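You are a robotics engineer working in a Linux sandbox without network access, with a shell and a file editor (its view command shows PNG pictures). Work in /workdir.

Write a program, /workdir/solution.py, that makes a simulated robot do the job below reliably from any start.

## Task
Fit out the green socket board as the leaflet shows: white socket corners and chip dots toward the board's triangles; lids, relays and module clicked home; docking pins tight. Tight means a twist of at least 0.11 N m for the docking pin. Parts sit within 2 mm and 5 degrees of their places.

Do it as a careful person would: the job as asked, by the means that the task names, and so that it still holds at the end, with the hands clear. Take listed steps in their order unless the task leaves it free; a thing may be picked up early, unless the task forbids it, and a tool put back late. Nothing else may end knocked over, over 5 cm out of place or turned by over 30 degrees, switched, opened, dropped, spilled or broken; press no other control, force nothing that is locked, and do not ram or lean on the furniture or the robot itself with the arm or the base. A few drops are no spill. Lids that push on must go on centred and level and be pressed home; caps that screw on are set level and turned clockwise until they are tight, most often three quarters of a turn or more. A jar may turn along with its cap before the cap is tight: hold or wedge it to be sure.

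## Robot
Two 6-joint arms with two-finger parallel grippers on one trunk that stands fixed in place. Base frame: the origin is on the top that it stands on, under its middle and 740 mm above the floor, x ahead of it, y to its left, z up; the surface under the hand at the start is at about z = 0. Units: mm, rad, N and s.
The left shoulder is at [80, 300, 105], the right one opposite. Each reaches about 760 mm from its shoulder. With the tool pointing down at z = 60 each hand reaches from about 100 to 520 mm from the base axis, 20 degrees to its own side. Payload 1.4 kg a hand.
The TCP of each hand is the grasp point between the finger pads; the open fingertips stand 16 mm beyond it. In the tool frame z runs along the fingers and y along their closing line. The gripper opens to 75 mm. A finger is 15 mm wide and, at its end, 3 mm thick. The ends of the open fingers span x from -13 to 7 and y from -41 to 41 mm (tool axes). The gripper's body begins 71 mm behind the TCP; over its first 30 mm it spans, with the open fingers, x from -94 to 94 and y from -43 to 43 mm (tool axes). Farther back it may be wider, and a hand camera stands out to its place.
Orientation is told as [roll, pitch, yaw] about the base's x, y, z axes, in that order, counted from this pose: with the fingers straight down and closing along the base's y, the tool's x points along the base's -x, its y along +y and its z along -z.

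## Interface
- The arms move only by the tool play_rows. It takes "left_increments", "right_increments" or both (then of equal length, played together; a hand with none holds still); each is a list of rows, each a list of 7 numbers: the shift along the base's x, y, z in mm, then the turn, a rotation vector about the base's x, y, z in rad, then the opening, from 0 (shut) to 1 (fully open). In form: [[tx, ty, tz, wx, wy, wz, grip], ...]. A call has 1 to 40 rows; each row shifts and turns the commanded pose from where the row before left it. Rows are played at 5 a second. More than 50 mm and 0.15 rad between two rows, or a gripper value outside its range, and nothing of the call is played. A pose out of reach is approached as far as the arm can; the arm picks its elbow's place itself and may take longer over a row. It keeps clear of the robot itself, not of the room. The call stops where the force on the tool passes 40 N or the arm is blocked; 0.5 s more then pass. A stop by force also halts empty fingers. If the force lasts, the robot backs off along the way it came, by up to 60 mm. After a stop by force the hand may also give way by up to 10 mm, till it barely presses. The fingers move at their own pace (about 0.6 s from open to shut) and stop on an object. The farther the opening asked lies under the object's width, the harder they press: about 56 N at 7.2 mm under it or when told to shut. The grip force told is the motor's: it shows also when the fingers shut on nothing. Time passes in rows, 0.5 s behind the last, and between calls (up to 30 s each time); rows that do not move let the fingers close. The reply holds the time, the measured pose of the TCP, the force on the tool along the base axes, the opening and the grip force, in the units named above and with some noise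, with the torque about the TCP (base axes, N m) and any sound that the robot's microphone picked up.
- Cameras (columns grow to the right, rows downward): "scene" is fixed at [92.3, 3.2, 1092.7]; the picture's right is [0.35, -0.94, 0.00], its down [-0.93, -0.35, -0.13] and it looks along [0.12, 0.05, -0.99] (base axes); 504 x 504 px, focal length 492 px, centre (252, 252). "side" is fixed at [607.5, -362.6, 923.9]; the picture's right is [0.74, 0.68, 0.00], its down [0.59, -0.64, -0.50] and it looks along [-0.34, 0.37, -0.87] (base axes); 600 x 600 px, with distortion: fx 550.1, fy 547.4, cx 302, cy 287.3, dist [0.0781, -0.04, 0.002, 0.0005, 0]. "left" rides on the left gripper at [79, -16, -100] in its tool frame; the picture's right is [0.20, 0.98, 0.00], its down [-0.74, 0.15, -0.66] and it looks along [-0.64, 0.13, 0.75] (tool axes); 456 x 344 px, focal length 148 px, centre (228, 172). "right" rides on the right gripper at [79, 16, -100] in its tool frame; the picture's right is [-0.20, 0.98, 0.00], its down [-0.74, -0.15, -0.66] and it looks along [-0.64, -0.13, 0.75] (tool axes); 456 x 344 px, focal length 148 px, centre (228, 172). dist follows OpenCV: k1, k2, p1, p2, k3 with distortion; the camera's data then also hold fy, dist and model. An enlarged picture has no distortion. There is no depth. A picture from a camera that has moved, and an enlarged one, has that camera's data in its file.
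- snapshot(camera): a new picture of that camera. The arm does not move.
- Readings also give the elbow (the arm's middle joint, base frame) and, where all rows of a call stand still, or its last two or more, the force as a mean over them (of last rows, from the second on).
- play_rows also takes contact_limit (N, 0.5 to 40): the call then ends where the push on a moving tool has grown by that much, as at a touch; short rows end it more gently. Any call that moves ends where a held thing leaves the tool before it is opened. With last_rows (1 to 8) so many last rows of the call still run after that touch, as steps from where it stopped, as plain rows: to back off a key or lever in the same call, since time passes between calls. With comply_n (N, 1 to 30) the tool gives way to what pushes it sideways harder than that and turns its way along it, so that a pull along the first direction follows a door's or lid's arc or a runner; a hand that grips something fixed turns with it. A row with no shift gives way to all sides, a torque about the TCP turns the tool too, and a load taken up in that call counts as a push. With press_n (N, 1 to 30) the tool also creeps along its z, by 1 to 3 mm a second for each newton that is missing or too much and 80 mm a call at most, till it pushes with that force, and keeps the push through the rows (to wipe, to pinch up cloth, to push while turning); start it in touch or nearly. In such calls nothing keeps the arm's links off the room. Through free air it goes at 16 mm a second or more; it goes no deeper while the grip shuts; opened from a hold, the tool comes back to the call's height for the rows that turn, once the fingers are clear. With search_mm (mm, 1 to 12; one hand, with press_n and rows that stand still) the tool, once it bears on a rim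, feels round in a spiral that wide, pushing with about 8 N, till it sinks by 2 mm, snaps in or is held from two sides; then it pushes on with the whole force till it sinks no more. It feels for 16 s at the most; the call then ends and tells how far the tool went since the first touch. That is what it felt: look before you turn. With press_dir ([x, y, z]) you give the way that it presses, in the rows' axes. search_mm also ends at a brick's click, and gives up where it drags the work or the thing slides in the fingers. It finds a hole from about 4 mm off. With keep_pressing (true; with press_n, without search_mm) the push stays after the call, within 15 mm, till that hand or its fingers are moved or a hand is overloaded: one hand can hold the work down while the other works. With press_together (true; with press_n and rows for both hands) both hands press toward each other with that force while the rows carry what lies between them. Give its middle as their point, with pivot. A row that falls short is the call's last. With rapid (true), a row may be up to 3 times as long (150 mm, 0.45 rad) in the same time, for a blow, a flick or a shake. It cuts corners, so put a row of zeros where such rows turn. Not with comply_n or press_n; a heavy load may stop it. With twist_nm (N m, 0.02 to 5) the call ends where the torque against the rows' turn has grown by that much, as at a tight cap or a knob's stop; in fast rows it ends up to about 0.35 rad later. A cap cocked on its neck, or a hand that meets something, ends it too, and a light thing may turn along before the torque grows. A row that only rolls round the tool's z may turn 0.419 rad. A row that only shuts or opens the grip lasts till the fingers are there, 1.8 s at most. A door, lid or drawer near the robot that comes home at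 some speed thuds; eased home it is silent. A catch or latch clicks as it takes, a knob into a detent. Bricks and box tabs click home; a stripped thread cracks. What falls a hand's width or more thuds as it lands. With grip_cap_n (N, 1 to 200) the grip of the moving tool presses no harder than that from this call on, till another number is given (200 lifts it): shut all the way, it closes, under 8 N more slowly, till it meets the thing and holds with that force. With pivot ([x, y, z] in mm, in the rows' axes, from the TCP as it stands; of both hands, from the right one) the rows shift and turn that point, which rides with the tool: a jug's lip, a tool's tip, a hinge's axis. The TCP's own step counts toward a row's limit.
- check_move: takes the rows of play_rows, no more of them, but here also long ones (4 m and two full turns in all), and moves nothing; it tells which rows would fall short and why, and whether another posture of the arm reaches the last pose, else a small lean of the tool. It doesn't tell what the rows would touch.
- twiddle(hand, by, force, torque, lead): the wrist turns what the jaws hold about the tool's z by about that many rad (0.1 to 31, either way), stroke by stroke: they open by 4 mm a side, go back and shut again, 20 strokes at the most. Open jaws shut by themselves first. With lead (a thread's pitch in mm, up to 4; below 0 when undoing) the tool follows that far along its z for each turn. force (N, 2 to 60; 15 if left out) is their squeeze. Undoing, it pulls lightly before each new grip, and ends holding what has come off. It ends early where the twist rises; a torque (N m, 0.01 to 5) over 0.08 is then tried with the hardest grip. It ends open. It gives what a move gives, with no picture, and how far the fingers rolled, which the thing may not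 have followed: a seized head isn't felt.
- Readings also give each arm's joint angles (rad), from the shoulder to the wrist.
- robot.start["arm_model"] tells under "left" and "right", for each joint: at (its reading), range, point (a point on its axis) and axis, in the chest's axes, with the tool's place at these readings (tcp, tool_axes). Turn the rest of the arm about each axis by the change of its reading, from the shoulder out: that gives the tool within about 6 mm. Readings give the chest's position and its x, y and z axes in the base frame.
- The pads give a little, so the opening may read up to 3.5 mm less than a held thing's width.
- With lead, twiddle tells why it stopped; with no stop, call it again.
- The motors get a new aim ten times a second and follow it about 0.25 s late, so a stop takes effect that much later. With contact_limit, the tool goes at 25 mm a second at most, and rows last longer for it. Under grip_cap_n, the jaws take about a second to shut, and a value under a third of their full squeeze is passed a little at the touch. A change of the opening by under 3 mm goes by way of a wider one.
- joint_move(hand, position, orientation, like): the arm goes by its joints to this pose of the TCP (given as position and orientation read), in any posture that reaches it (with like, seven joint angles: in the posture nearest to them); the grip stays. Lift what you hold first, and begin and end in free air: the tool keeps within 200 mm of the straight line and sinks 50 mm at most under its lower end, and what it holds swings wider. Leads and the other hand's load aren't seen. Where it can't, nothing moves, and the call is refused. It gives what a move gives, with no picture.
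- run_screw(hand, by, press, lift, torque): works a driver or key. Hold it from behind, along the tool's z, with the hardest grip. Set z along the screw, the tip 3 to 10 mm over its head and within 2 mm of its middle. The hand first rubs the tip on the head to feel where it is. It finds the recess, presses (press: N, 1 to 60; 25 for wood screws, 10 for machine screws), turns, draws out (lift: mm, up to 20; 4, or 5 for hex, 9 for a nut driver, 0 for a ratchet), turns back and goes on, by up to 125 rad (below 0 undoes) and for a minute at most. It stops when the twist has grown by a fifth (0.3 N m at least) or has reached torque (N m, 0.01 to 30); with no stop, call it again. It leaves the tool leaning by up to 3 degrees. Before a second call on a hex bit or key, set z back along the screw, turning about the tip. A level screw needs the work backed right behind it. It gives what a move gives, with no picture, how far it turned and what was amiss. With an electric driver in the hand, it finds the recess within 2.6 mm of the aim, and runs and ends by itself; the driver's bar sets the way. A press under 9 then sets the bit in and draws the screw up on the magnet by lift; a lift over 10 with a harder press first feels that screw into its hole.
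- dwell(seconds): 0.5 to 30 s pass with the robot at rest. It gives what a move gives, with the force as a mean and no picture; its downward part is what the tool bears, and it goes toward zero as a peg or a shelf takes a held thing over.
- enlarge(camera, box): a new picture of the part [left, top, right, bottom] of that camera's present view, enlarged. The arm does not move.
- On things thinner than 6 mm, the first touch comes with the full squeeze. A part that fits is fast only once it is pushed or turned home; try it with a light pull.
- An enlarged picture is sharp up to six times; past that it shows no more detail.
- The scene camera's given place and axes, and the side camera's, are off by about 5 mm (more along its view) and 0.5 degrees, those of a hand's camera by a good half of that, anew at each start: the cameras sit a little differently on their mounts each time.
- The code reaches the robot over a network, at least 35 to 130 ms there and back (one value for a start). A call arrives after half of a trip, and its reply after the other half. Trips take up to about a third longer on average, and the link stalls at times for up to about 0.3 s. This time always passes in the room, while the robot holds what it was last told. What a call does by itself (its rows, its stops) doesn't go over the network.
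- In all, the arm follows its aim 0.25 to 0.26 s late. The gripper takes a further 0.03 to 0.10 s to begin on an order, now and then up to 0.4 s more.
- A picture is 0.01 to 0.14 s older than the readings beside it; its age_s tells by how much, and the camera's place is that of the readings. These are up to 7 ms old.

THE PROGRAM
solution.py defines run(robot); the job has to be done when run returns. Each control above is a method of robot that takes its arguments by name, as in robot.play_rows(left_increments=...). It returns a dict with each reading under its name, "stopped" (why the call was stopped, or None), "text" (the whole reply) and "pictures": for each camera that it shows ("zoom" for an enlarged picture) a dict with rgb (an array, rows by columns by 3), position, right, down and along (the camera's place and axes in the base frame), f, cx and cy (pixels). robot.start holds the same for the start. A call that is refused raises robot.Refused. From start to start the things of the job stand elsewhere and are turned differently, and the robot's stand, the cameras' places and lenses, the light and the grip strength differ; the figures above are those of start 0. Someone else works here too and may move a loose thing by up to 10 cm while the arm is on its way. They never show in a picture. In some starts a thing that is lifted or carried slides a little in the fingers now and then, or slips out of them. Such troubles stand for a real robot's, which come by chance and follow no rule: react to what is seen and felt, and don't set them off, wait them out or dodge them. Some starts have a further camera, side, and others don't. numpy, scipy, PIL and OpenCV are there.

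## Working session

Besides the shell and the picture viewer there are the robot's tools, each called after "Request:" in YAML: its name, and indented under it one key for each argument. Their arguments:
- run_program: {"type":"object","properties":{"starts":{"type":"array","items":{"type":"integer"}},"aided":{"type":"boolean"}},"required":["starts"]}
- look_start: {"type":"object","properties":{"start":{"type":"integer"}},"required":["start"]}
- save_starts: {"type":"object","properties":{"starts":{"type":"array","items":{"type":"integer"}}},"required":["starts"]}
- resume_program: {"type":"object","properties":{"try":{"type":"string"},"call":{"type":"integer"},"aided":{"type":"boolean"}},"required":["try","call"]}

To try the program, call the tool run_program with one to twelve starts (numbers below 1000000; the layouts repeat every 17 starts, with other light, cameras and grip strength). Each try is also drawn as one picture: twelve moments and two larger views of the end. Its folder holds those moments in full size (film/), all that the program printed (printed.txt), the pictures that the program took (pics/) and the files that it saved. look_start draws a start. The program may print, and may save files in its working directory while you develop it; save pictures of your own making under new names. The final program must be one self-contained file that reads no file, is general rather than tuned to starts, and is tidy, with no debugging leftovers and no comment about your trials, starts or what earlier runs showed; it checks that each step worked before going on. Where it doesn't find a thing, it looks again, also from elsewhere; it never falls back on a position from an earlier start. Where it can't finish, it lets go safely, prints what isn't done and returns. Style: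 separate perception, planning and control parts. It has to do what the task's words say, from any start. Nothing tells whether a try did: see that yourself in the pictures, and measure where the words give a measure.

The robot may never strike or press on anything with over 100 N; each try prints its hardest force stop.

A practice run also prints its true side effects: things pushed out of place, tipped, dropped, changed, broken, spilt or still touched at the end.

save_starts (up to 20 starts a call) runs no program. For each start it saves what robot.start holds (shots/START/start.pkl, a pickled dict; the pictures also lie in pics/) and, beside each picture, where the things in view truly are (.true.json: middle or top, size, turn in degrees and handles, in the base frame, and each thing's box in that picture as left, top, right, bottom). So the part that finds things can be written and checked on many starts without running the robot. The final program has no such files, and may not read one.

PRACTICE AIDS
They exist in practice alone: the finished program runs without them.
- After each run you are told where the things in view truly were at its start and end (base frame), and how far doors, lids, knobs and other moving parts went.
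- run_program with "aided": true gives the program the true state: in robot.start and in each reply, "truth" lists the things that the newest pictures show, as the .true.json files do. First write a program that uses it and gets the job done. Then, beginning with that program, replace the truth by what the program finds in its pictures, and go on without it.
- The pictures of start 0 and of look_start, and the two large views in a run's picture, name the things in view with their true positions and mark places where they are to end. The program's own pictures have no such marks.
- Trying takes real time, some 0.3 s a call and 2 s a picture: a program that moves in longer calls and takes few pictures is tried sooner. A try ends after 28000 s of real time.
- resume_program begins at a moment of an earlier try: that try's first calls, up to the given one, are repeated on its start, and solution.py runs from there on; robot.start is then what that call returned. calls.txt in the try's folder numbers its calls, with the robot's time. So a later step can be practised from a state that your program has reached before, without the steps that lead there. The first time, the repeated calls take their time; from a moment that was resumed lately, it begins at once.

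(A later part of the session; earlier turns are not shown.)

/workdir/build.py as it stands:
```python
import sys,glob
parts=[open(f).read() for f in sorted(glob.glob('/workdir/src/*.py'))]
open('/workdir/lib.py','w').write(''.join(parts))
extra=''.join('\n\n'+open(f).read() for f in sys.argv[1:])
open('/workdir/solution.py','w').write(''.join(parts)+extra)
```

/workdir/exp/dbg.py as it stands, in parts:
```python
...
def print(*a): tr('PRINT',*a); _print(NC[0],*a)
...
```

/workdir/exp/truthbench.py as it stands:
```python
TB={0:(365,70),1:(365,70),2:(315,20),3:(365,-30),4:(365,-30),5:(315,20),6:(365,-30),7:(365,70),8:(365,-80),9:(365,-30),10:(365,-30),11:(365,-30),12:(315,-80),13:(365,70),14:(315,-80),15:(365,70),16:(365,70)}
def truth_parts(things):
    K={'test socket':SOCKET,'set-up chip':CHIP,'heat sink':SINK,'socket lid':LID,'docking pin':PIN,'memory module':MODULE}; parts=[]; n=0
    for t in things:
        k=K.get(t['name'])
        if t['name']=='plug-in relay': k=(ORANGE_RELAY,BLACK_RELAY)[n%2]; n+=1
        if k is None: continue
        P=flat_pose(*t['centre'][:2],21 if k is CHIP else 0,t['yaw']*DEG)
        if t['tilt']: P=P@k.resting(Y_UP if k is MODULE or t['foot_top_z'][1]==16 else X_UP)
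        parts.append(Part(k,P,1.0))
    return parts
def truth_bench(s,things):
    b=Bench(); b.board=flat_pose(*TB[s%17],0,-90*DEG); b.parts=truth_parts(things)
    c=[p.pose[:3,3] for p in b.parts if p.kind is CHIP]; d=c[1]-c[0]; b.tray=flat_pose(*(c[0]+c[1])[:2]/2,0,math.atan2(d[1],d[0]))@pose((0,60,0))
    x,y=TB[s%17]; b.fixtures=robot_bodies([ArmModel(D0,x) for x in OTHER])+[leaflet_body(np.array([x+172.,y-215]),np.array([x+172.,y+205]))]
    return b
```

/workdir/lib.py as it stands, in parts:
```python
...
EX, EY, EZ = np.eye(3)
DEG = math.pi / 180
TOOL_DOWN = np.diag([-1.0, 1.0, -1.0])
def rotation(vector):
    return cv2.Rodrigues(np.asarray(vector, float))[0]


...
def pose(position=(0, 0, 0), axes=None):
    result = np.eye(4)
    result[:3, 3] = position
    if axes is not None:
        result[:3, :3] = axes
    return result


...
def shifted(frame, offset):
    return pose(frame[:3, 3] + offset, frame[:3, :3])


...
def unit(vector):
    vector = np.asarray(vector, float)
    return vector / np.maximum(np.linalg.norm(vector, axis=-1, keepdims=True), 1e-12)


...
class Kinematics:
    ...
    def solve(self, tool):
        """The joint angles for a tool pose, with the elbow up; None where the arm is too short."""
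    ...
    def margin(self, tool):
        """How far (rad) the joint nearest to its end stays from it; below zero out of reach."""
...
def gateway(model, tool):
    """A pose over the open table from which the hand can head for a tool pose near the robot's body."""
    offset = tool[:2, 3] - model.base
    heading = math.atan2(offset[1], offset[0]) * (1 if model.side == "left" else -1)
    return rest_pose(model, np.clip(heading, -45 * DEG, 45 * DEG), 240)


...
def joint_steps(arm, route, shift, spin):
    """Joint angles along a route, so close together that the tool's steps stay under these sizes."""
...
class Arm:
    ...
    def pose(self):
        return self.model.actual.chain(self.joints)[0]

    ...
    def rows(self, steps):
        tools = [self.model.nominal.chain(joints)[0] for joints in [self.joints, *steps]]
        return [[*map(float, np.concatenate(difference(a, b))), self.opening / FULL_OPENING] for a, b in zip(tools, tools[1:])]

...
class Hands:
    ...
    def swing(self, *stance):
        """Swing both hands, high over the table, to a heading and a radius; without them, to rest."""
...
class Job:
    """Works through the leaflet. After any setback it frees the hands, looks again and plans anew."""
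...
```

```bash
cd /workdir && cat > exp/slides.py <<'E'
import glob,re,sys,numpy as np
def v(s): return np.array([float(x) for x in s.split()])
for f in sorted(glob.glob('runs/03*/trace.txt')+glob.glob('runs/025*/trace.txt')):
    L=open(f).read().split('\n'); cur=''; n=0
    for i,l in enumerate(L):
        m=re.match(r'\s*\d+\s+(pick|mount|hand_over|set_down) (.*)',l)
        if m: cur=m.group(1)+' '+m.group(2)[:28]; n=0
        if 'fit_held' in l:
            d=re.findall(r'\[([^\]]*)\]',l); s,r=v(d[0]),v(d[1]); n+=1
            if (np.linalg.norm(s)>2.6 or np.linalg.norm(r)>4) and float(l.split()[2])>0.45: print(f[5:-10],cur,'#',n,l.strip())
        if 'slipped' in l and 'PRINT' in l: print(f[5:-10],cur,l)
E
./py exp/slides.py | cut -c1-150
```

```text
025_start34 pick heat sink[529 402 13] Acc(le # 1 859     fit_held 0.67 len 5216 [0.3 -0.4 2.9][0.4 -0.2 -0.0]
025_start34 pick black relay[556 -240 16] Acc # 1 1033     fit_held 0.81 len 400 [-0.2 -0.7 3.3][-0.2 -0.3 -0.6]
025_start34 pick black relay[272 -58 11](1, 0 # 1 1087     fit_held 0.64 len 479 [-0.6 3.0 1.0][-0.1 -0.1 0.0]
025_start34 set_down left Acc(left w16 gap6 lean3 # 1 1251     fit_held 0.74 len 444 [1.1 0.4 -2.7][0.5 4.3 -0.1]
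025_start34 pick black relay[410 78 33] Acc(l # 1 1315     fit_held 0.57 len 417 [-0.3 0.1 -4.3][-0.4 -1.5 -0.2]
025_start34 mount left black relay in K2 Acc(l # 8 1328      fit_held 0.53 len 389 [0.2 -1.5 0.6][-5.3 -0.8 0.3]
025_start34 mount left black relay in K2 Acc(l # 16 1348      fit_held 0.50 len 356 [0.3 0.9 2.6][-2.0 0.1 -0.5]
025_start34 mount left black relay in K2 Acc(l # 19 1356      fit_held 0.55 len 386 [0.1 1.9 1.8][2.2 -0.6 -0.2]
025_start34 mount left black relay in K2 Acc(l # 20 1358      fit_held 0.53 len 334 [0.7 -3.4 -3.4][-3.7 -0.2 0.1]
025_start34 mount left black relay in K2 Acc(l # 24 1365      fit_held 0.48 len 367 [-0.1 1.9 2.4][1.0 -0.0 -0.0]
025_start34 mount left black relay in K2 Acc(l # 31 1380      fit_held 0.55 len 333 [-0.8 -2.0 -2.0][-1.8 -0.3 0.3]
025_start34 mount left black relay in K2 Acc(l # 49 1419      fit_held 0.58 len 217 [-0.6 -1.9 -1.7][-1.9 -0.9 0.2]
025_start34 mount left black relay in K2 Acc(l # 66 1445      fit_held 0.60 len 325 [0.7 -2.0 -2.4][0.1 -0.2 0.1]
025_start34 set_down left Acc(left w16 gap6 lean7 # 1 1463     fit_held 0.56 len 342 [-2.6 -0.9 -2.4][0.6 2.1 -0.3]
025_start34 pick black relay[241 -8 16] Acc(l # 1 1495     fit_held 0.72 len 290 [6.6 -2.1 -7.3][-1.7 -4.4 0.2]
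025_start34 pick black relay[240 45 16] Acc(l # 1 1673     fit_held 0.73 len 353 [1.9 -0.3 -1.6][1.4 -4.6 0.6]
025_start34 pick black relay[225 0 16] Acc(le # 1 1843     fit_held 0.65 len 371 [1.7 -0.5 -1.6][0.6 -4.4 1.2]
025_start34 mount left black relay in K2 Acc(l # 7 1864      fit_held 0.61 len 339 [-0.2 0.0 3.0][-2.8 -1.7 0.8]
025_start34 mount left black relay in K2 Acc(l # 8 1866      fit_held 0.75 len 319 [0.1 -2.4 -2.2][-2.0 1.1 -0.4]
025_start34 hand_over left Handover(w16 c12.1) # 2 2033     fit_held 0.85 len 547 [0.4 -3.5 -0.2][0.1 -0.2 -0.4]
025_start37 mount left lid on site 2 Acc(left   619  PRINT Setback: the lid slipped out of the left hand.
025_start37 pick heat sink[422 155 13] Acc(le  727  PRINT Setback: the heat sink slipped out of the left hand.
025_start37 pick orange relay[389 -453 16] Ac # 1 940     fit_held 0.80 len 433 [-3.0 0.7 2.5][0.6 -0.0 -0.1]
025_start39 pick black relay[477 -166 16] Acc # 1 13064     fit_held 0.78 len 275 [0.3 -2.6 -0.3][0.1 0.3 0.1]
025_start39 pick module[388 -118 6](0, 1, 0)  # 1 13273     fit_held 0.86 len 583 [-0.4 2.9 -2.2][0.3 0.1 0.3]
025_start41 pick heat sink[456 407 13] Acc(le # 1 638     fit_held 0.69 len 5440 [-1.0 -0.2 3.2][0.3 0.1 -0.3]
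025_start41 pick black relay[544 -204 16] Acc # 1 980     fit_held 0.84 len 518 [-2.3 -0.1 1.7][0.6 0.9 0.0]
025_start41 pick module[222 -50 6](0, 1, 0) A # 1 1023     fit_held 0.81 len 633 [1.6 1.5 -2.6][0.7 0.2 0.4]
025_start43 pick socket[236 190 8] Acc(left w  422  PRINT Setback: the socket slipped out of the left hand.
025_start43 mount left lid on site 1 Acc(left  # 1 701      fit_held 0.73 len 1228 [-0.1 -0.1 -3.6][-0.4 -0.9 0.0]
025_start43 mount right black relay in K2 Acc( # 2 5842      fit_held 0.78 len 271 [0.3 2.0 -3.4][-1.7 0.7 0.5]
025_start43 hand_over left Handover(w12 c10.8) # 2 6205     fit_held 0.75 len 333 [3.1 0.9 -1.9][0.9 -0.7 -0.4]
025_start43 mount right module in the ID slot  # 6 6222      fit_held 0.74 len 212 [0.4 4.6 -3.2][2.4 0.5 0.9]
030_start18 pick module[517 -45 6](0, 1, 0) A # 1 890     fit_held 0.69 len 761 [-1.9 1.3 2.8][1.4 1.2 0.7]
030_start18 hand_over left Handover(w26 c13.1) # 1 894     fit_held 0.79 len 717 [-0.1 -0.0 -2.8][1.0 -2.0 0.1]
030_start19 mount right chip on site 2 Acc(rig # 4 456      fit_held 0.58 len 633 [1.2 -0.2 -2.6][-0.5 0.6 0.5]
030_start19 mount left black relay in K2 Acc(l # 2 904      fit_held 0.71 len 258 [0.1 -3.9 -2.0][-1.2 1.1 -0.7]
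030_start23 pick heat sink[122 128 13] Acc(ri # 1 645     fit_held 0.69 len 5461 [-3.0 -1.6 2.5][-0.6 0.8 -0.9]
030_start27 mount left left docking pin Acc(le # 1 339      fit_held 0.70 len 465 [-2.0 -1.4 -8.3][-0.9 0.3 -0.1]
030_start27 set_down left Acc(left w20 gap6 lean0  504  PRINT Setback: the docking pin slipped out of the left hand.
030_start27 pick socket[292 -45 25] Acc(left  # 1 997     fit_held 0.62 len 2032 [-6.8 -2.7 7.8][-3.7 6.5 -1.2]
030_start28 hand_over right Handover(w12 c10.7) # 2 1176     fit_held 0.74 len 449 [-2.4 0.5 0.9][-0.6 0.9 -1.3]
030_start28 mount left module in the ID slot A # 3 1187      fit_held 0.64 len 316 [0.2 -3.3 -1.9][-1.2 0.4 -1.5]
030_start28 mount left module in the ID slot A # 4 1189      fit_held 0.74 len 336 [-0.3 2.6 1.5][0.9 -0.2 1.0]
030_start29 pick heat sink[250 75 14] Acc(rig # 1 652     fit_held 0.67 len 5059 [-1.1 -0.1 2.4][0.4 0.2 0.1]
030_start30 pick orange relay[493 142 16] Acc # 1 752     fit_held 0.88 len 380 [-1.3 -2.2 -1.1][0.4 0.0 0.3]
030_start38 mount left left docking pin Acc(le # 1 1067      fit_held 0.65 len 449 [0.6 1.8 -4.4][-0.2 -0.2 0.1]
030_start38 mount left left docking pin Acc(le # 2 1069      fit_held 0.77 len 444 [1.7 1.1 -1.9][-1.8 -1.1 -0.1]
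032_start31 hand_over right Handover(w12 c9.8) # 2 948     fit_held 0.75 len 470 [-2.7 -0.8 1.8][-0.2 0.4 0.8]
032_start32 pick black relay[485 -91 16] Acc( # 1 940     fit_held 0.87 len 308 [2.8 -2.1 -0.8][-0.5 0.1 0.3]
032_start38 mount right black relay in K2 Acc( # 3 1030      fit_held 0.81 len 296 [-0.0 -1.8 2.8][1.2 -0.1 0.1]
032_start38 pick black relay[198 -303 16] Acc # 1 1076     fit_held 0.67 len 342 [1.4 -1.6 -2.0][-0.4 -0.6 0.0]
032_start44 mount right chip on site 1 Acc(rig # 1 515      fit_held 0.61 len 851 [-2.8 0.2 -2.7][0.2 1.6 0.3]
032_start45 hand_over right Handover(w12 c10.8) # 2 1719     fit_held 0.76 len 433 [0.8 1.2 2.2][0.4 -1.3 0.9]
```

```bash
cd /workdir
cat exp/k4.py; cat src/40_arm_model.py; cat exp/cu.py
```

```text
import re
def run(robot):
    job=Job(robot); H=job.hands; H.swing()
    arm=H.arms['right']; M=arm.model; n=0
    for beta in (-25,0,25):
      print('bank',beta)
      for psi in (20,0,-15,-30,-45):
        row=[]
        for lam in (10,20,30,40,50,60):
            R=rotation(EZ*psi*DEG)@rotation(EX*beta*DEG)@rotation(EY*lam*DEG)@TOOL_DOWN
            xs=np.arange(185,108,-2.5); tools=[pose(np.array([x,-335,8])-R[:,2]*TIP,R) for x in xs]
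            qs=[M.actual.solve(t) if M.actual.margin(t)>0.02 else None for t in tools]
            k=next((i for i,q in enumerate(qs) if q is None),len(qs))
            if k<2: row.append('  ik '); continue
            pre=joint_steps(M.nominal,[arm.joints,M.actual.solve(shifted(tools[0],EZ*60)) if M.actual.solve(shifted(tools[0],EZ*60)) is not None else qs[0],qs[0]],140.0,0.6)
            r=robot.check_move(right_increments=arm.rows(pre+qs[1:k])[:40]); s=r.get('right hand would fall short')
            if s and n<3: n+=1; print(s)
            if not s: row.append('%4.0fj'%xs[min(k,41-len(pre))-1]); continue
            first=int(re.search(r'\d+',str(s)).group()); i=first-len(pre)
            row.append('%4.0f '%xs[i-1] if i>0 else ' no  ')
        print('psi %4d'%psi,*row)


# ======================================================================
# Perception: where a hand and its camera truly are
# ======================================================================

PAD = np.array([0.0, 0.0, 8.0])


def tool_reading(readings, side):
    axes = Rotation.from_euler("xyz", readings[f"{side}_orientation"]).as_matrix() @ TOOL_DOWN
    return pose(readings[f"{side}_position"], axes)


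class ArmModel:
    """An arm as its motors read it (`nominal`) and as it truly stands (`actual`), with its camera's mount."""

    DOUBT = np.array([2.5 * DEG] * 6 + [3.0] * 3 + [0.3 * DEG] * 3 + [8.0, 8.0, 3.0] + [0.6 * DEG] * 2)

    def __init__(self, start, side):
        chest = pose(start["chest position"], Rotation.from_matrix(np.array(start["chest axes"]).T).as_matrix())
        self.side = side
        self.nominal, self.actual = (Kinematics(start["arm_model"][side], chest) for _ in range(2))
        self.base = self.nominal.base
        self.wide = View(start["pictures"][side])
        self.given_mount = inverse(self.nominal.tool) @ self.wide.frame
        self.board_sights = []
        self.finger_sight = None
        self.set_errors(np.zeros(len(self.DOUBT)))

    def set_errors(self, errors):
        """Six joint offsets, the camera's shift and turn on its mount, and the shift and tilt of the arm's foot."""
        self.errors = errors
        self.actual.at = self.nominal.at - errors[:6]
        self.mount = nudged(self.given_mount, errors[6:12])
        foot = pose([*self.base, 0])
        self.foot = np.append(self.base + errors[12:14], 0)
        self.actual.stand = nudged(foot, np.append(errors[12:], 0)) @ inverse(foot)

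    def calibrate(self):
        """Set the errors so that all sightings agree with where the fingers and the board are."""
        def residuals(errors):
            self.set_errors(errors)
            terms = [errors / self.DOUBT]
            if self.finger_sight is not None:
                terms.append((transform(inverse(self.mount), PAD) - self.finger_sight) / 0.4)
            for joints, seen, place in self.board_sights:
                shift, spin = difference(self.actual.chain(joints)[0] @ self.mount @ seen, place)
                terms += [shift / 0.5, spin / (0.1 * DEG)]
            return np.concatenate(terms)

        self.set_errors(least_squares(residuals, self.errors, x_scale=self.DOUBT, loss="soft_l1", f_scale=2.5, ftol=1e-5).x)
from tools import *
import json,os,functools
@functools.lru_cache(2)
def start_of(d): return next(x for x in (pickle.load(open(p,'rb'))['start'] for p in glob.glob(d+'/state*.pkl')) if x)
def state(d,n):
    ks=sorted(int(p.split('state')[-1][:-4]) for p in glob.glob(d+'/state*.pkl')); k=max([x for x in ks if x<=n] or ks[:1])
    D=pickle.load(open(f'{d}/state{k}.pkl','rb')); b=Bench()
    for key in ('fixtures','strangers'): setattr(b,key,[(Solid('',*c),f,g) for c,f,g in D[key]])
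    b.board,b.tray=D['board'],D['tray']; b.parts=[Part(KINDS[k],*x) for k,*x in D['parts']]
    models={s:ArmModel(start_of(d),s) for s in OTHER}
    for s in models: models[s].set_errors(D['arms'][s][0])
    return b,models
@functools.lru_cache(4)
def picmap(d):
    calls=[int(l.split()[0]) for l in open(d+'/calls.txt') if l.split()[-1]=='enlarge']
    return dict(zip(calls,sorted(int(os.path.basename(p).split('_')[0]) for p in glob.glob(d+'/pics/*_zoom.png'))))
def closeup(d,n,side):
    b,models=state(d,n); m=models[side]; n=picmap(d)[n]
    p=json.load(open(f'{d}/pics/{n:03d}_zoom.json')); p['rgb']=np.array(Image.open(f'{d}/pics/{n:03d}_zoom.png').convert('RGB')); v=View(p)
    q=m.nominal.solve(v.frame@inverse(m.given_mount)); tool=m.actual.chain(q)[0]
    return b,v,tool@m.mount,tool
```

```bash
cd /workdir && cat > exp/k5.py <<'E'
import re
def run(robot):
    job=Job(robot); H=job.hands; H.swing()
    for side,target in (('right',(120.5,-335,6)),('right',(49,-181,18)),('left',(49,-181,18))):
      arm=H.arms[side]; M=arm.model; target=np.array(target,float); out=unit(np.append(target[:2]-M.base,0)); head=math.atan2(out[1],out[0])
      if side=='left': out=np.array([1.,0,0])
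      print(side,target,'base',M.base,'radius',np.linalg.norm(target[:2]-M.base).round(),'heading',round(head/DEG))
      for flip,beta in ((0,0),(0,-16),(0,16),(180,0),(90,0),(-90,0)):
       print(' flip',flip,'bank',beta)
       for psi in (30,0,-30) if flip==0 else (0,):
        row=[]
        for lam in (0,16,32,48,60) if side=='right' else (0,-16,-32,-48):
            R=rotation(EZ*(head+psi*DEG))@rotation(EX*beta*DEG)@rotation(EY*lam*DEG)@rotation(EZ*flip*DEG)@TOOL_DOWN
            xs=np.arange(50,-25,-3.); tools=[pose(target+out*x-R[:,2]*10,R) for x in xs]
            qs=[M.actual.solve(t) if M.actual.margin(t)>0.02 else None for t in tools]
            k=next((i for i,q in enumerate(qs) if q is None),len(qs))
            if k<2: row.append('  ik '); continue
            up=M.actual.solve(shifted(tools[0],EZ*60))
            pre=joint_steps(M.nominal,[arm.joints,M.actual.solve(gateway(M,tools[0])),up if up is not None else qs[0],qs[0]],140.0,0.6)
            r=robot.check_move(**{side+'_increments':arm.rows(pre+qs[1:k])[:40]}); s=r.get(side+' hand would fall short')
            if not s: row.append('%4.0fj'%xs[min(k,41-len(pre))-1]); continue
            first=int(re.search(r'\d+',str(s)).group()); i=first-len(pre)
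            row.append('%4.0f '%xs[i-1] if i>0 else ' no  ')
        print('  psi %4d'%psi,*row)
E
python3 build.py exp/k5.py
```

```text
(no output)
```

Request:
run_program:
  starts: [8]

```text
start 8: the program ran to its end; ended at 12 s after 131 calls; force stops 0; side effects: none; picture: runs/033_start8/film.png
truly, at the start (base frame, mm): test socket middle [218.0, -96.0, 8.0], turned -9.0 degrees; set-up chip middle [196.0, -294.0, 23.0], turned -178.0 degrees; heat sink middle [494.0, -215.0, 14.0], turned 156.0 degrees; test socket middle [478.0, 234.0, 8.0], turned 172.0 degrees; set-up chip middle [198.0, -366.0, 23.0], turned -88.0 degrees; heat sink middle [66.0, 76.0, 14.0], turned -22.0 degrees; socket lid middle [418.0, 89.0, 9.0], turned 18.0 degrees; docking pin middle [161.0, -127.0, 26.0], turned -175.0 degrees; socket lid middle [351.0, 203.0, 9.0], turned -93.0 degrees; docking pin middle [475.0, -298.0, 26.0], turned 179.0 degrees; plug-in relay middle [255.0, -200.0, 16.0], turned -12.0 degrees; plug-in relay middle [217.0, -188.0, 16.0], turned -88.0 degrees; plug-in relay middle [491.0, -367.0, 16.0], turned 44.0 degrees; plug-in relay middle [124.0, -335.0, 8.0], turned 93.0 degrees; memory module middle [248.0, -419.0, 6.0], turned -90.0 degrees; thumb nut middle [381.0, 345.0, 17.0], turned -90.0 degrees
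truly, at the end (base frame, mm): test socket middle [218.0, -96.0, 8.0], turned -9.0 degrees; set-up chip middle [196.0, -294.0, 23.0], turned -178.0 degrees; heat sink middle [494.0, -215.0, 14.0], turned 156.0 degrees; test socket middle [478.0, 234.0, 8.0], turned 172.0 degrees; set-up chip middle [198.0, -366.0, 23.0], turned -88.0 degrees; heat sink middle [66.0, 76.0, 14.0], turned -22.0 degrees; socket lid middle [418.0, 89.0, 9.0], turned 18.0 degrees; docking pin middle [161.0, -127.0, 26.0], turned -175.0 degrees; socket lid middle [351.0, 203.0, 9.0], turned -93.0 degrees; docking pin middle [475.0, -298.0, 26.0], turned 179.0 degrees; plug-in relay middle [255.0, -200.0, 16.0], turned -12.0 degrees; plug-in relay middle [217.0, -188.0, 16.0], turned -88.0 degrees; plug-in relay middle [491.0, -367.0, 16.0], turned 44.0 degrees; plug-in relay middle [124.0, -335.0, 8.0], turned 93.0 degrees; memory module middle [248.0, -419.0, 6.0], turned -90.0 degrees; suction cup middle [329.0, 387.0, 21.0], turned -90.0 degrees
right [ 120.5 -335.     6. ] base [  60. -300.] radius 70.0 heading -30
 flip 0 bank 0
  psi   30  no    no     32     5   no  
  psi    0  no    no     26   no    no  
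  psi  -30   38    29    20    14   no  
 flip 0 bank -16
  psi   30  no    no     44     2   no  
  psi    0  no     29    -1   no    no  
  psi  -30   23    20    17   no    no  
 flip 0 bank 16
  psi   30   41    29    11   no    no  
  psi    0  no    no     23   no    no  
  psi  -30  no    no     35     5   no  
 flip 180 bank 0
  psi    0   ik    ik    ik    ik    ik 
 flip 90 bank 0
  psi    0  no     38    14   no     ik 
 flip -90 bank 0
  psi    0  no     44    29   no     ik 
right [  49. -181.   18.] base [  60. -300.] radius 120.0 heading 95
 flip 0 bank 0
  psi   30  no    no    no    no     ik 
  psi    0   38   no    no    no     ik 
  psi  -30  no    no    no    no     ik 
 flip 0 bank -16
  psi   30  no    no    no    no     ik 
  psi    0  no    no    no     ik    ik 
  psi  -30  no    no    no    no     ik 
 flip 0 bank 16
  psi   30    2   no    no    no     ik 
  psi    0   41   no    no     ik    ik 
  psi  -30   14     2   no    no     ik 
 flip 180 bank 0
  psi    0   ik    ik    ik    ik    ik 
 flip 90 bank 0
  psi    0   47   no    no     ik    ik 
 flip -90 bank 0
  psi    0   44    32   no     ik    ik 
left [  49. -181.   18.] base [ 60. 300.] radius 481.0 heading -91
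 flip 0 bank 0
  psi   30   ik   no    no    no  
  psi    0   ik   no    no    no  
  psi  -30   ik   no     26    20 
 flip 0 bank -16
  psi   30  no    no    no    no  
  psi    0   ik   no    no    no  
  psi  -30   ik    47    20    14 
 flip 0 bank 16
  psi   30   ik   no    no    no  
  psi    0   ik   no    no    no  
  psi  -30  no     38    29    23 
 flip 180 bank 0
  psi    0   ik    ik    ik    ik 
 flip 90 bank 0
  psi    0  no    no    no    no  
 flip -90 bank 0
  psi    0  no    no    no    no
```

```bash
cd /workdir && cat src/45_table.py src/47_parts.py; cat exp/fl.py
```

```text
# ======================================================================
# Perception: the table as a whole
# ======================================================================

def stitched(tiles):
    """One view from rows of enlarged pictures, each of which has its own exposure."""
    rows = [[tile["rgb"] + np.float32(1) for tile in row] for row in tiles]
    for above, row in zip([None] + rows, rows):
        if above is not None:
            row[0] *= np.median(above[0][-1].sum(1) / row[0][0].sum(1))
        for left, tile in zip(row, row[1:]):
            tile *= np.median(left[:, -1].sum(1) / tile[:, 0].sum(1))
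    whole = np.vstack([np.hstack(row) for row in rows])
    return View({**tiles[0][0], "rgb": np.clip(whole * 105 / np.median(whole), 1, 255)})


def morph(mask, operation, size):
    return cv2.morphologyEx(mask.astype(np.uint8), operation, np.ones((size, size), np.uint8)) > 0


TINTS = {"grey": (0.0, -0.04), "brown": (0.39, -0.62), "orange": (0.65, -0.92), "red": (1.15, -0.08),
         "blue": (-0.55, 0.57), "green": (-0.62, -0.28)}     # logarithms of red and of blue over green
GLEAMING_BROWN = (0.33, -0.3)


def tint_of(logarithms):
    return logarithms[..., [0, 2]] - logarithms[..., 1:2]


def sort_tints(tint):
    """Where each paint is the nearest one. Brown and orange are not told apart, nor black and grey."""
    nearest = np.argmin([np.linalg.norm(tint - np.float32(known), axis=-1) for known in TINTS.values()], 0)
    paints = {name: nearest == number for number, name in enumerate(TINTS)}
    gleaming = np.linalg.norm(tint - np.float32(GLEAMING_BROWN), axis=-1) < 0.16
    paints["brown"] = paints["orange"] = paints["brown"] | paints["orange"] | gleaming
    return {**paints, "black": paints["grey"]}


def within_reach(x, y):
    return (x > 10) & (np.abs(y) < 520) & (np.hypot(x - 60, np.abs(y) - 280) < 600)


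class TableMap:
    """A picture laid onto a level plane just over the table, with its points sorted by colour."""

    LOW, HIGH, LEVEL, PIXEL = np.array([-20.0, -620.0]), np.array([700.0, 620.0]), 12.0, 1.25

    def __init__(self, view, camera, screens):
        self.view, self.camera, self.screens = view, camera, screens
        x, y = np.meshgrid(*[np.arange(low, high, self.PIXEL) for low, high in zip(self.LOW, self.HIGH)], indexing="ij")
        pixels = view.project(transform(inverse(camera), np.dstack([x, y, np.full_like(x, self.LEVEL)])))
        colours = cv2.remap(cv2.GaussianBlur(view.rgb, (0, 0), 1.0), pixels.astype(np.float32), None, cv2.INTER_LINEAR)
        self.seen = view.contains(pixels, 2)
        self.seen &= ~self.cover(screens)
        self.within_reach = within_reach(x, y)
        self.logarithms = logarithms = np.log(colours + np.float32(4))
        tint, light = tint_of(logarithms), logarithms.max(2)
        self.paints = {name: self.seen & paint for name, paint in sort_tints(tint).items()}
        bluish = self.paints["grey"] & (tint[..., 1] - tint[..., 0] > 0.16)
        mat = bluish if bluish.sum() > 0.1 * self.seen.sum() else self.seen
        self.light = light - np.median(light[mat]) if mat.any() else light
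        self.paints["black"] = self.paints["grey"] & (self.light < -0.8)
        self.things = self.seen & (np.linalg.norm(tint - np.median(tint[mat], 0), axis=2) > 0.1) | self.paints["black"]
        self.paints["grey"] &= self.things

    def cells(self, points):
        """The rows and columns at which points in space show."""
        eye = self.camera[:3, 3]
        stretch = (eye[2] - self.LEVEL) / np.maximum(eye[2] - points[:, 2:], 0.05 * eye[2])
        return (eye[:2] + (points[:, :2] - eye[:2]) * stretch - self.LOW) / self.PIXEL

    def point(self, cell, z):
        """The point at some height that shows at a row and column."""
        eye = self.camera[:3, 3]
        return eye + (np.append(self.LOW + np.asarray(cell) * self.PIXEL, self.LEVEL) - eye) * (eye[2] - z) / (eye[2] - self.LEVEL)

    def cover(self, bodies, grow=0.0):
        """Where the bodies show."""
        mask = np.zeros(self.seen.shape, np.uint8)
        for body, frame, extra in bodies:
            for solid in getattr(body, "solids", [body]):
                outline = cv2.convexHull(np.round(self.cells(transform(frame, solid.corners))[:, ::-1]).astype(np.int32))
                cv2.fillConvexPoly(mask, outline, 1)
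                if extra + grow > 0:
                    cv2.polylines(mask, [outline], True, 1, max(1, round(2 * (extra + grow) / self.PIXEL)))
        return mask > 0

    def shows(self, points, border=0.0):
        """Which of the points show, with this much room round them."""
        seen = morph(self.seen, cv2.MORPH_ERODE, 1 + 2 * round(border / self.PIXEL))
        return ndimage.map_coordinates(seen, self.cells(points).T, order=0)

    def changed_since(self, first):
        """Where the map differs from an earlier one of the same camera."""
        change, both = self.logarithms - first.logarithms, self.seen & first.seen
        return morph(both & (np.abs(change - np.median(change[both], 0)).max(2) > 0.3), cv2.MORPH_OPEN, 3)

    def patches(self, mask, least, most=np.inf):
        """The connected pieces of a mask with areas in this range (mm2), the largest first, as rows and columns."""
        _, labels, stats, _ = cv2.connectedComponentsWithStats(mask.astype(np.uint8))
        areas = stats[:, cv2.CC_STAT_AREA] * self.PIXEL ** 2
        return [np.argwhere(labels == label) for label in np.argsort(-areas) if label and least <= areas[label] <= most]

    def track(self, shape, place, screens):
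        """The fit of a large flat thing that should lie at this pose."""
        doubt = spread([4, 4, 1], [0.1 * DEG, 0.1 * DEG, 2 * DEG])
        return fit_shape(shape, place, doubt, [(self.view, self.camera)], self.screens + screens)

    def _slab_guesses(self, cells, size):
        """Poses of a rectangle that has a corner in a corner of a patch, and a side along one of its long sides."""
        hull = cv2.approxPolyDP(cv2.convexHull(cells.astype(np.int32)), 3, True)[:, 0]
        outline = np.array([self.point(cell, self.LEVEL) for cell in hull])
        guesses = []
        for side in sorted(np.roll(outline, -1, 0) - outline, key=lambda side: -np.linalg.norm(side))[:3]:
            for quarter, corner in itertools.product(range(4), CORNERS):
                frame = flat_pose(0, 0, 0, math.atan2(side[1], side[0]) + quarter * math.pi / 2)
                local = transform(inverse(frame), outline)[:, :2] * corner
                guess = frame @ pose([*(local.max(0) - np.array(size) / 2) * corner, 0])
                if all((gap(guess, other) > np.array([15, 4 * DEG])).any() for other in guesses):
                    guesses.append(guess)
        return guesses

    def find_slab(self, shape, size, mask, screens=()):
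        """The best fit of a large flat thing, which shows in a mask with this size unless it is partly hidden; or None."""
        doubt = spread([30, 30, 6], [0.6 * DEG, 0.6 * DEG, 4 * DEG])
        fits = [search_shape(shape, guess, doubt, self.view, self.camera, 30, [*self.screens, *screens], tries=1)
                for cells in self.patches(morph(mask, cv2.MORPH_CLOSE, 7), 5000, 45000)[:3]
                for guess in self._slab_guesses(cells, size)]
        best = max(fits, key=lambda fit: fit.evidence, default=None)
        return best if best is not None and best.support > 0.45 else None

    def find_board(self, screens=()):
        return self.find_slab(BOARD_SHAPE, (180, 150), self.paints["green"], screens)

    def find_tray(self, bench):
        pale = self.paints["grey"] & (self.light > 0) & ~self.cover([(BOARD_HULL[0], bench.board, 6.0), *bench.fixtures])
        return self.find_slab(TRAY_SHAPE, (152, 190), morph(pale, cv2.MORPH_OPEN, 5))

    def find_leaflet(self, bench):
        """The body of the leaflet that stands behind the board, or None."""
        paper = ndimage.binary_fill_holes(morph(self.things & (self.light > -0.2), cv2.MORPH_CLOSE, 3) | ~self.seen)
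        paper &= self.seen & ~self.cover([(BOARD_HULL[0], bench.board, 6.0)])
        for cells in self.patches(morph(paper, cv2.MORPH_OPEN, 45), 15000):
            hull = cv2.approxPolyDP(cv2.convexHull(cells.astype(np.int32)), 3, True)[:, 0]
            corners = np.array([self.point(cell, 0) for cell in hull])
            for start, end in zip(corners, np.roll(corners, -1, 0)):
                ends = transform(inverse(bench.board), sorted([start, end], key=lambda corner: corner[1]))
                if ends[0, 0] > 60 and ends[1, 0] < -60 and 100 < ends[:, 1].min() and ends[:, 1].max() < 260:
                    return leaflet_body(*transform(bench.board, ends)[:, :2])
        return None

    def find_strangers(self, bench):
        """Bodies over whatever stands on the table and is not known; at the table's rim they are tall."""
        bodies = []
        unknown = morph(self.things & ~self.cover(bench.bodies(), 7.0), cv2.MORPH_OPEN, 5)
        for cells in self.patches(unknown, 200):
            squares = cells // 60
            for square in np.unique(squares, axis=0):
                hull = cv2.convexHull(cells[(squares == square).all(1)].astype(np.int32))
                outline = np.array([self.point(cell, 0)[:2] for cell in cv2.approxPolyDP(hull, 2, True)[:, 0]])
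                if len(outline) > 2:
                    rim = np.abs(outline[:, 1]).min() > 490 or outline[:, 0].min() > 640
                    bodies.append((prism("", outline, 0, 250 if rim else 45), np.eye(4), 2.0))
        return bodies


# ======================================================================
# Perception: finding the parts on maps of the table
# ======================================================================

def keyed(kind, place, view, camera):
    """The pose, turned by quarters so that the part's white spot lies where the picture shows it."""
    if kind.key is None or place[2, 2] < 0:
        return place
    poses = [place @ turn(EZ, quarter * math.pi / 2) for quarter in range(4)]
    spots = at_height(circle(3, count=8), 0) + kind.key
    pixels = view.project(transform(inverse(camera), [transform(other, spots) for other in poses]))
    white = np.median(cv2.remap(view.rgb, pixels.astype(np.float32), None, cv2.INTER_LINEAR).min(2), axis=1)
    return poses[white.argmax()] if white.max() > 1.4 * np.sort(white)[-2] else place


@dataclass
class Sighting:
    kind: Kind
    fit: Fit
    score: float    # how well its edges and its colour agree with the picture, up to 1
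    shown: float    # the share of it that nothing hides

    @property
    def merit(self):
        return self.score * self.shown * math.sqrt(self.fit.length)

    @property
    def convincing(self):
        return self.score > 0.13 and self.fit.support > 0.42

    @property
    def sure(self):
        return self.score > 0.28 and self.fit.support > 0.6 and self.shown > 0.95


class PartFinder:
    """Explains the coloured patches on a map by parts that rest there."""

    def __init__(self, table, bench, first=None):
        """Parts on the board and on the tray are sought only where the map differs from a `first` one."""
        self.table, self.bench = table, bench
        self.carried = table.cover(bench.carriers(), 4.0)
        self.open = table.within_reach & ~self.carried & ~table.cover(bench.fixtures)
        if first is not None:
            self.open |= self.carried & table.changed_since(first)
        self.pedestals = table.cover([(CHIP.screen, place, 4.0) for place in bench.pedestals()])
        self.black = table.paints["black"] & ~table.cover([(SLOT_HULL, bench.board, 2.5)])
        self.explained = {}

    def screens(self, middle, without=()):
        """What may hide a part at this point."""
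        eye, probes = self.table.camera[:3, 3], at_height(circle(70, *middle[:2], 8), middle[2])
        bodies = self.table.screens + [(solid, frame, -0.5) for solid, frame, _ in self.bench.bodies(without, strangers=False)]
        return [(body, frame, grow) for body, frame, grow in bodies
                if body.hides(transform(inverse(frame), eye), transform(inverse(frame), probes), grow + 25).any()]

    def paint(self, kind):
        if kind is CHIP:
            return self.black | (self.table.paints["green"] & ~self.carried)
        return self.black if kind.paint == "black" else self.table.paints[kind.paint]

    def free(self, without=()):
        """Where the map shows no known part."""
        return self.table.seen & ~self.table.cover([(part.kind.screen, part.pose, 1.5) for part in self.bench.parts if part not in without])

    def judge(self, kind, fit, free):
        body = [(kind.screen, fit.pose, 0.0)]
        inside, paint = self.table.cover(body), self.paint(kind)
        shown = (inside & free).sum() / (inside.sum() + 1)
        around = self.table.cover(body, 7.0) & ~self.table.cover(body, 2.0) & free
        clutter = np.where(self.carried, paint & (self.open | self.pedestals), self.table.things)
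        core = self.table.cover([(kind.core, fit.pose, 0.0)]) & free
        filled = paint[core].sum() / (core.sum() + 10)
        return Sighting(kind, fit, fit.support * (filled - clutter[around].sum() / (around.sum() + 20)), shown)

    def guesses(self, kind, cell):
        """Poses in which the part could rest with its middle showing at this cell."""
        foot = self.table.point(cell, 0)
        for up in kind.attitudes:
            rest = kind.resting(up)
            height = transform(rest, kind.middle)[2]
            floor = self.bench.floor(foot, (self.table.point(cell, 1) - foot)[:2], height)
            turns = 1 if up[2] == 0 else 4 if kind.key else kind.turns
            for yaw in np.arange(0, 2 * math.pi / turns - 1e-3, 15 * DEG):
                yield up, flat_pose(*self.table.point(cell, floor + height)[:2], floor, yaw) @ rest

    def fit(self, kind, guess, screens, start=None):
        doubt = spread([10, 10, 0.3], [0.5 * DEG, 0.5 * DEG, 10 * DEG])
        return fit_shape(kind.shape, guess, doubt, [(self.table.view, self.table.camera)], screens, start, (3, 2, 1.3, 1.0))

    def explain(self, kind, cells, free):
        """The sighting of a part, resting in any way, that explains a patch best; None if there is none."""
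        view, camera, middle = self.table.view, self.table.camera, cells.mean(0)
        reach = 10 + max(0, np.linalg.norm(cells - middle, axis=1).max() * self.table.PIXEL - kind.radius)
        screens, starts = self.screens(self.table.point(middle, 10)), {}
        for up, guess in self.guesses(kind, middle):
            slid = slide_shape(kind.shape, guess, view, camera, reach, screens, 4 if kind is SINK else 1)
            starts.setdefault(up, [(1.0, guess, guess)] * (kind is PIN)).extend((match, guess, start) for match, start in slid)
        sightings = [self.judge(kind, self.fit(kind, guess, screens, start), free) for found in starts.values()
                     for _, guess, start in sorted(found, key=lambda option: -option[0])[:5 if kind is SINK else 3]]
        return max(sightings, key=lambda seen: seen.merit * (1 + 0.2 * seen.fit.pose[2, 2]), default=None)

    def sightings(self, family):
        """Convincing sightings of these look-alike kinds, for the patches that no known part explains."""
        free, found = self.free(), []
        mask = np.any([self.paint(kind) for kind in family], 0) & free & (self.open | self.pedestals & (CHIP in family))
        for cells in self.table.patches(morph(mask, cv2.MORPH_CLOSE, 5), 30 if PIN in family else 120, 7000)[:12]:
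            options = []
            for kind in [CHIP] if self.pedestals[tuple(cells.T)].mean() > 0.5 else family:
                patch = kind, len(cells), *cells[0]
                if patch not in self.explained:
                    self.explained[patch] = self.explain(kind, cells, free)
                options.append(self.explained[patch])
            found.append(max(filter(None, options), key=lambda seen: seen.merit, default=None))
        return [seen for seen in found if seen is not None and seen.convincing and seen.shown > 0.7]

    def part(self, seen):
        return Part(seen.kind, keyed(seen.kind, seen.fit.pose, self.table.view, self.table.camera), 2.0 if seen.sure else 4.0)

    def still_there(self, part):
        """Whether the part lies where it is thought to, or cannot be seen there."""
        seen = self.judge(part.kind, self.fit(part.kind, part.pose, self.screens(part.middle, [part])), self.free([part]))
        return seen.shown < 0.7 or (seen.convincing and gap(seen.fit.pose, part.pose)[0] < 7)

    def has_left(self, part):
        """Whether a mounted part's place is in view and shows neither its colour nor its edges."""
        core = self.table.cover([(part.kind.core, part.pose, 0.0)])
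        shown = core & self.table.seen
        if shown.sum() < 0.7 * core.sum():
            return False
        fit = self.fit(part.kind, part.pose, self.screens(part.middle, [part]))
        return self.paint(part.kind)[shown].mean() < 0.2 or fit.support < 0.25


def discover(finders, bench):
    """Add to the bench the parts that it lacks, the most convincing first. Returns the parts that were passed over."""
    spare = []
    for family in LOOK_ALIKES:
        options = []
        while lacking := [kind for kind in family if bench.missing(kind) > 0]:
            options = []
            for finder in finders:
                options += [(seen, part) for seen in finder.sightings(lacking) for part in [finder.part(seen)]
                            if part.kind in lacking and bench.has_room_for(part)]
                if any(seen.sure for seen, _ in options):
                    break
            if not options:
                break
            options.sort(key=lambda option: (option[0].sure, option[0].fit.support * min(option[0].score, 0.25) * option[0].shown))
            bench.parts.append(options.pop()[1])
        spare += [part for _, part in options if part.kind is PIN and bench.has_room_for(part)]
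    return spare
# replay of the first look of runs:  ./py exp/fl.py RUNDIR...
exec(open('exp/cu.py').read()); exec(open('exp/truthbench.py').read())
import sys,time
def pic(d,n):
    n=picmap(d)[n]; p=json.load(open(f'{d}/pics/{n:03d}_zoom.json')); p['rgb']=np.array(Image.open(f'{d}/pics/{n:03d}_zoom.png').convert('RGB')); return p
def scene_calls(d):
    pm=picmap(d); ns=sorted(pm); out=[]; k=0
    while k<len(ns):
        if all(ns[k]+j in pm for j in range(9)) and pic_is_scene(d,ns[k]): out.append(ns[k]); k+=9
        else: k+=1
    return out
def pic_is_scene(d,n): return json.load(open(f'{d}/pics/{picmap(d)[n]:03d}_zoom.json'))['position'][2]>800
def raw_state(d,n):
    ks=sorted(int(p.split('state')[-1][:-4]) for p in glob.glob(d+'/state*.pkl')); k=max([x for x in ks if x<=n] or ks[:1]); return pickle.load(open(f'{d}/state{k}.pkl','rb'))
def scene_map(d,n,stance=(),fixtures=None):
    b,M=state(d,n); v=stitched([[pic(d,n+3*r+c) for c in range(3)] for r in range(3)])
    return TableMap(v,raw_state(d,n)['camera'],(b.fixtures if fixtures is None else fixtures)+[x for m in M.values() for x in arm_bodies(m,m.actual.solve(shifted(rest_pose(m,*stance),-4*EZ)),75)])
def first_look(d):
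    b,M=state(d,0); first=min(int(p.split('state')[-1][:-4]) for p in glob.glob(d+'/state*.pkl')); cs=[c for c in scene_calls(d) if 30<c<first][:2]
    fx=robot_bodies(M.values()); tables=[scene_map(d,cs[0],(12*DEG,320) if d.endswith('38') else (),fx),scene_map(d,cs[1],Survey.INWARD,fx)]
    b.parts=[]; b.strangers=[]; F=[PartFinder(t,b) for t in tables]; discover(F,b); return b,F
def compare(d,b,F,verbose=False):
    s=int(d.split('start')[-1]); T=truth_bench(s,truth(s)); fix=b.board@inverse(T.board); out=[]
    for p in T.parts: p.pose=fix@p.pose
    for p in T.parts:
        c=[q for q in b.parts if q.kind is p.kind and np.linalg.norm(q.middle-p.middle)<12]
        if not c:
            out.append(f'MISS {p.kind.name} {p.middle.round()} '+' '.join(f'[{x.kind.name} sc{x.score:.2f} su{x.fit.support:.2f} sh{x.shown:.2f}]' for f in F for x in f.explained.values() if x and np.linalg.norm(transform(x.fit.pose,x.kind.middle)-p.middle)<20)); continue
        q=c[0]; dd=np.linalg.norm(q.middle-p.middle); same=abs(q.pose[2,:3]@p.pose[2,:3])>.9 and (p.up!=UP or q.up==UP)
        ya=wrap(yaw_of(q.pose)-yaw_of(p.pose),2*math.pi/p.kind.turns)/DEG if p.up==UP and p.kind is not PIN else 0
        if dd>5 or not same or abs(ya)>5: out.append(f'{p.kind.name} d{dd:.1f} same{same} yaw{ya:.0f}')
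    for q in b.parts:
        if not any(q.kind is p.kind and np.linalg.norm(q.middle-p.middle)<12 for p in T.parts):
            out.append(f'FALSE {q.kind.name} {q.middle.round()} '+' '.join(f'[sc{x.score:.2f} su{x.fit.support:.2f} sh{x.shown:.2f}]' for f in F for x in f.explained.values() if x and x.kind is q.kind and np.linalg.norm(x.fit.pose[:3,3]-q.pose[:3,3])<.1))
    return out
if __name__=='__main__':
    for d in sys.argv[1:]:
        t=time.time(); b,F=first_look(d); print(d,'%.0fs'%(time.time()-t),compare(d,b,F),flush=True)
```

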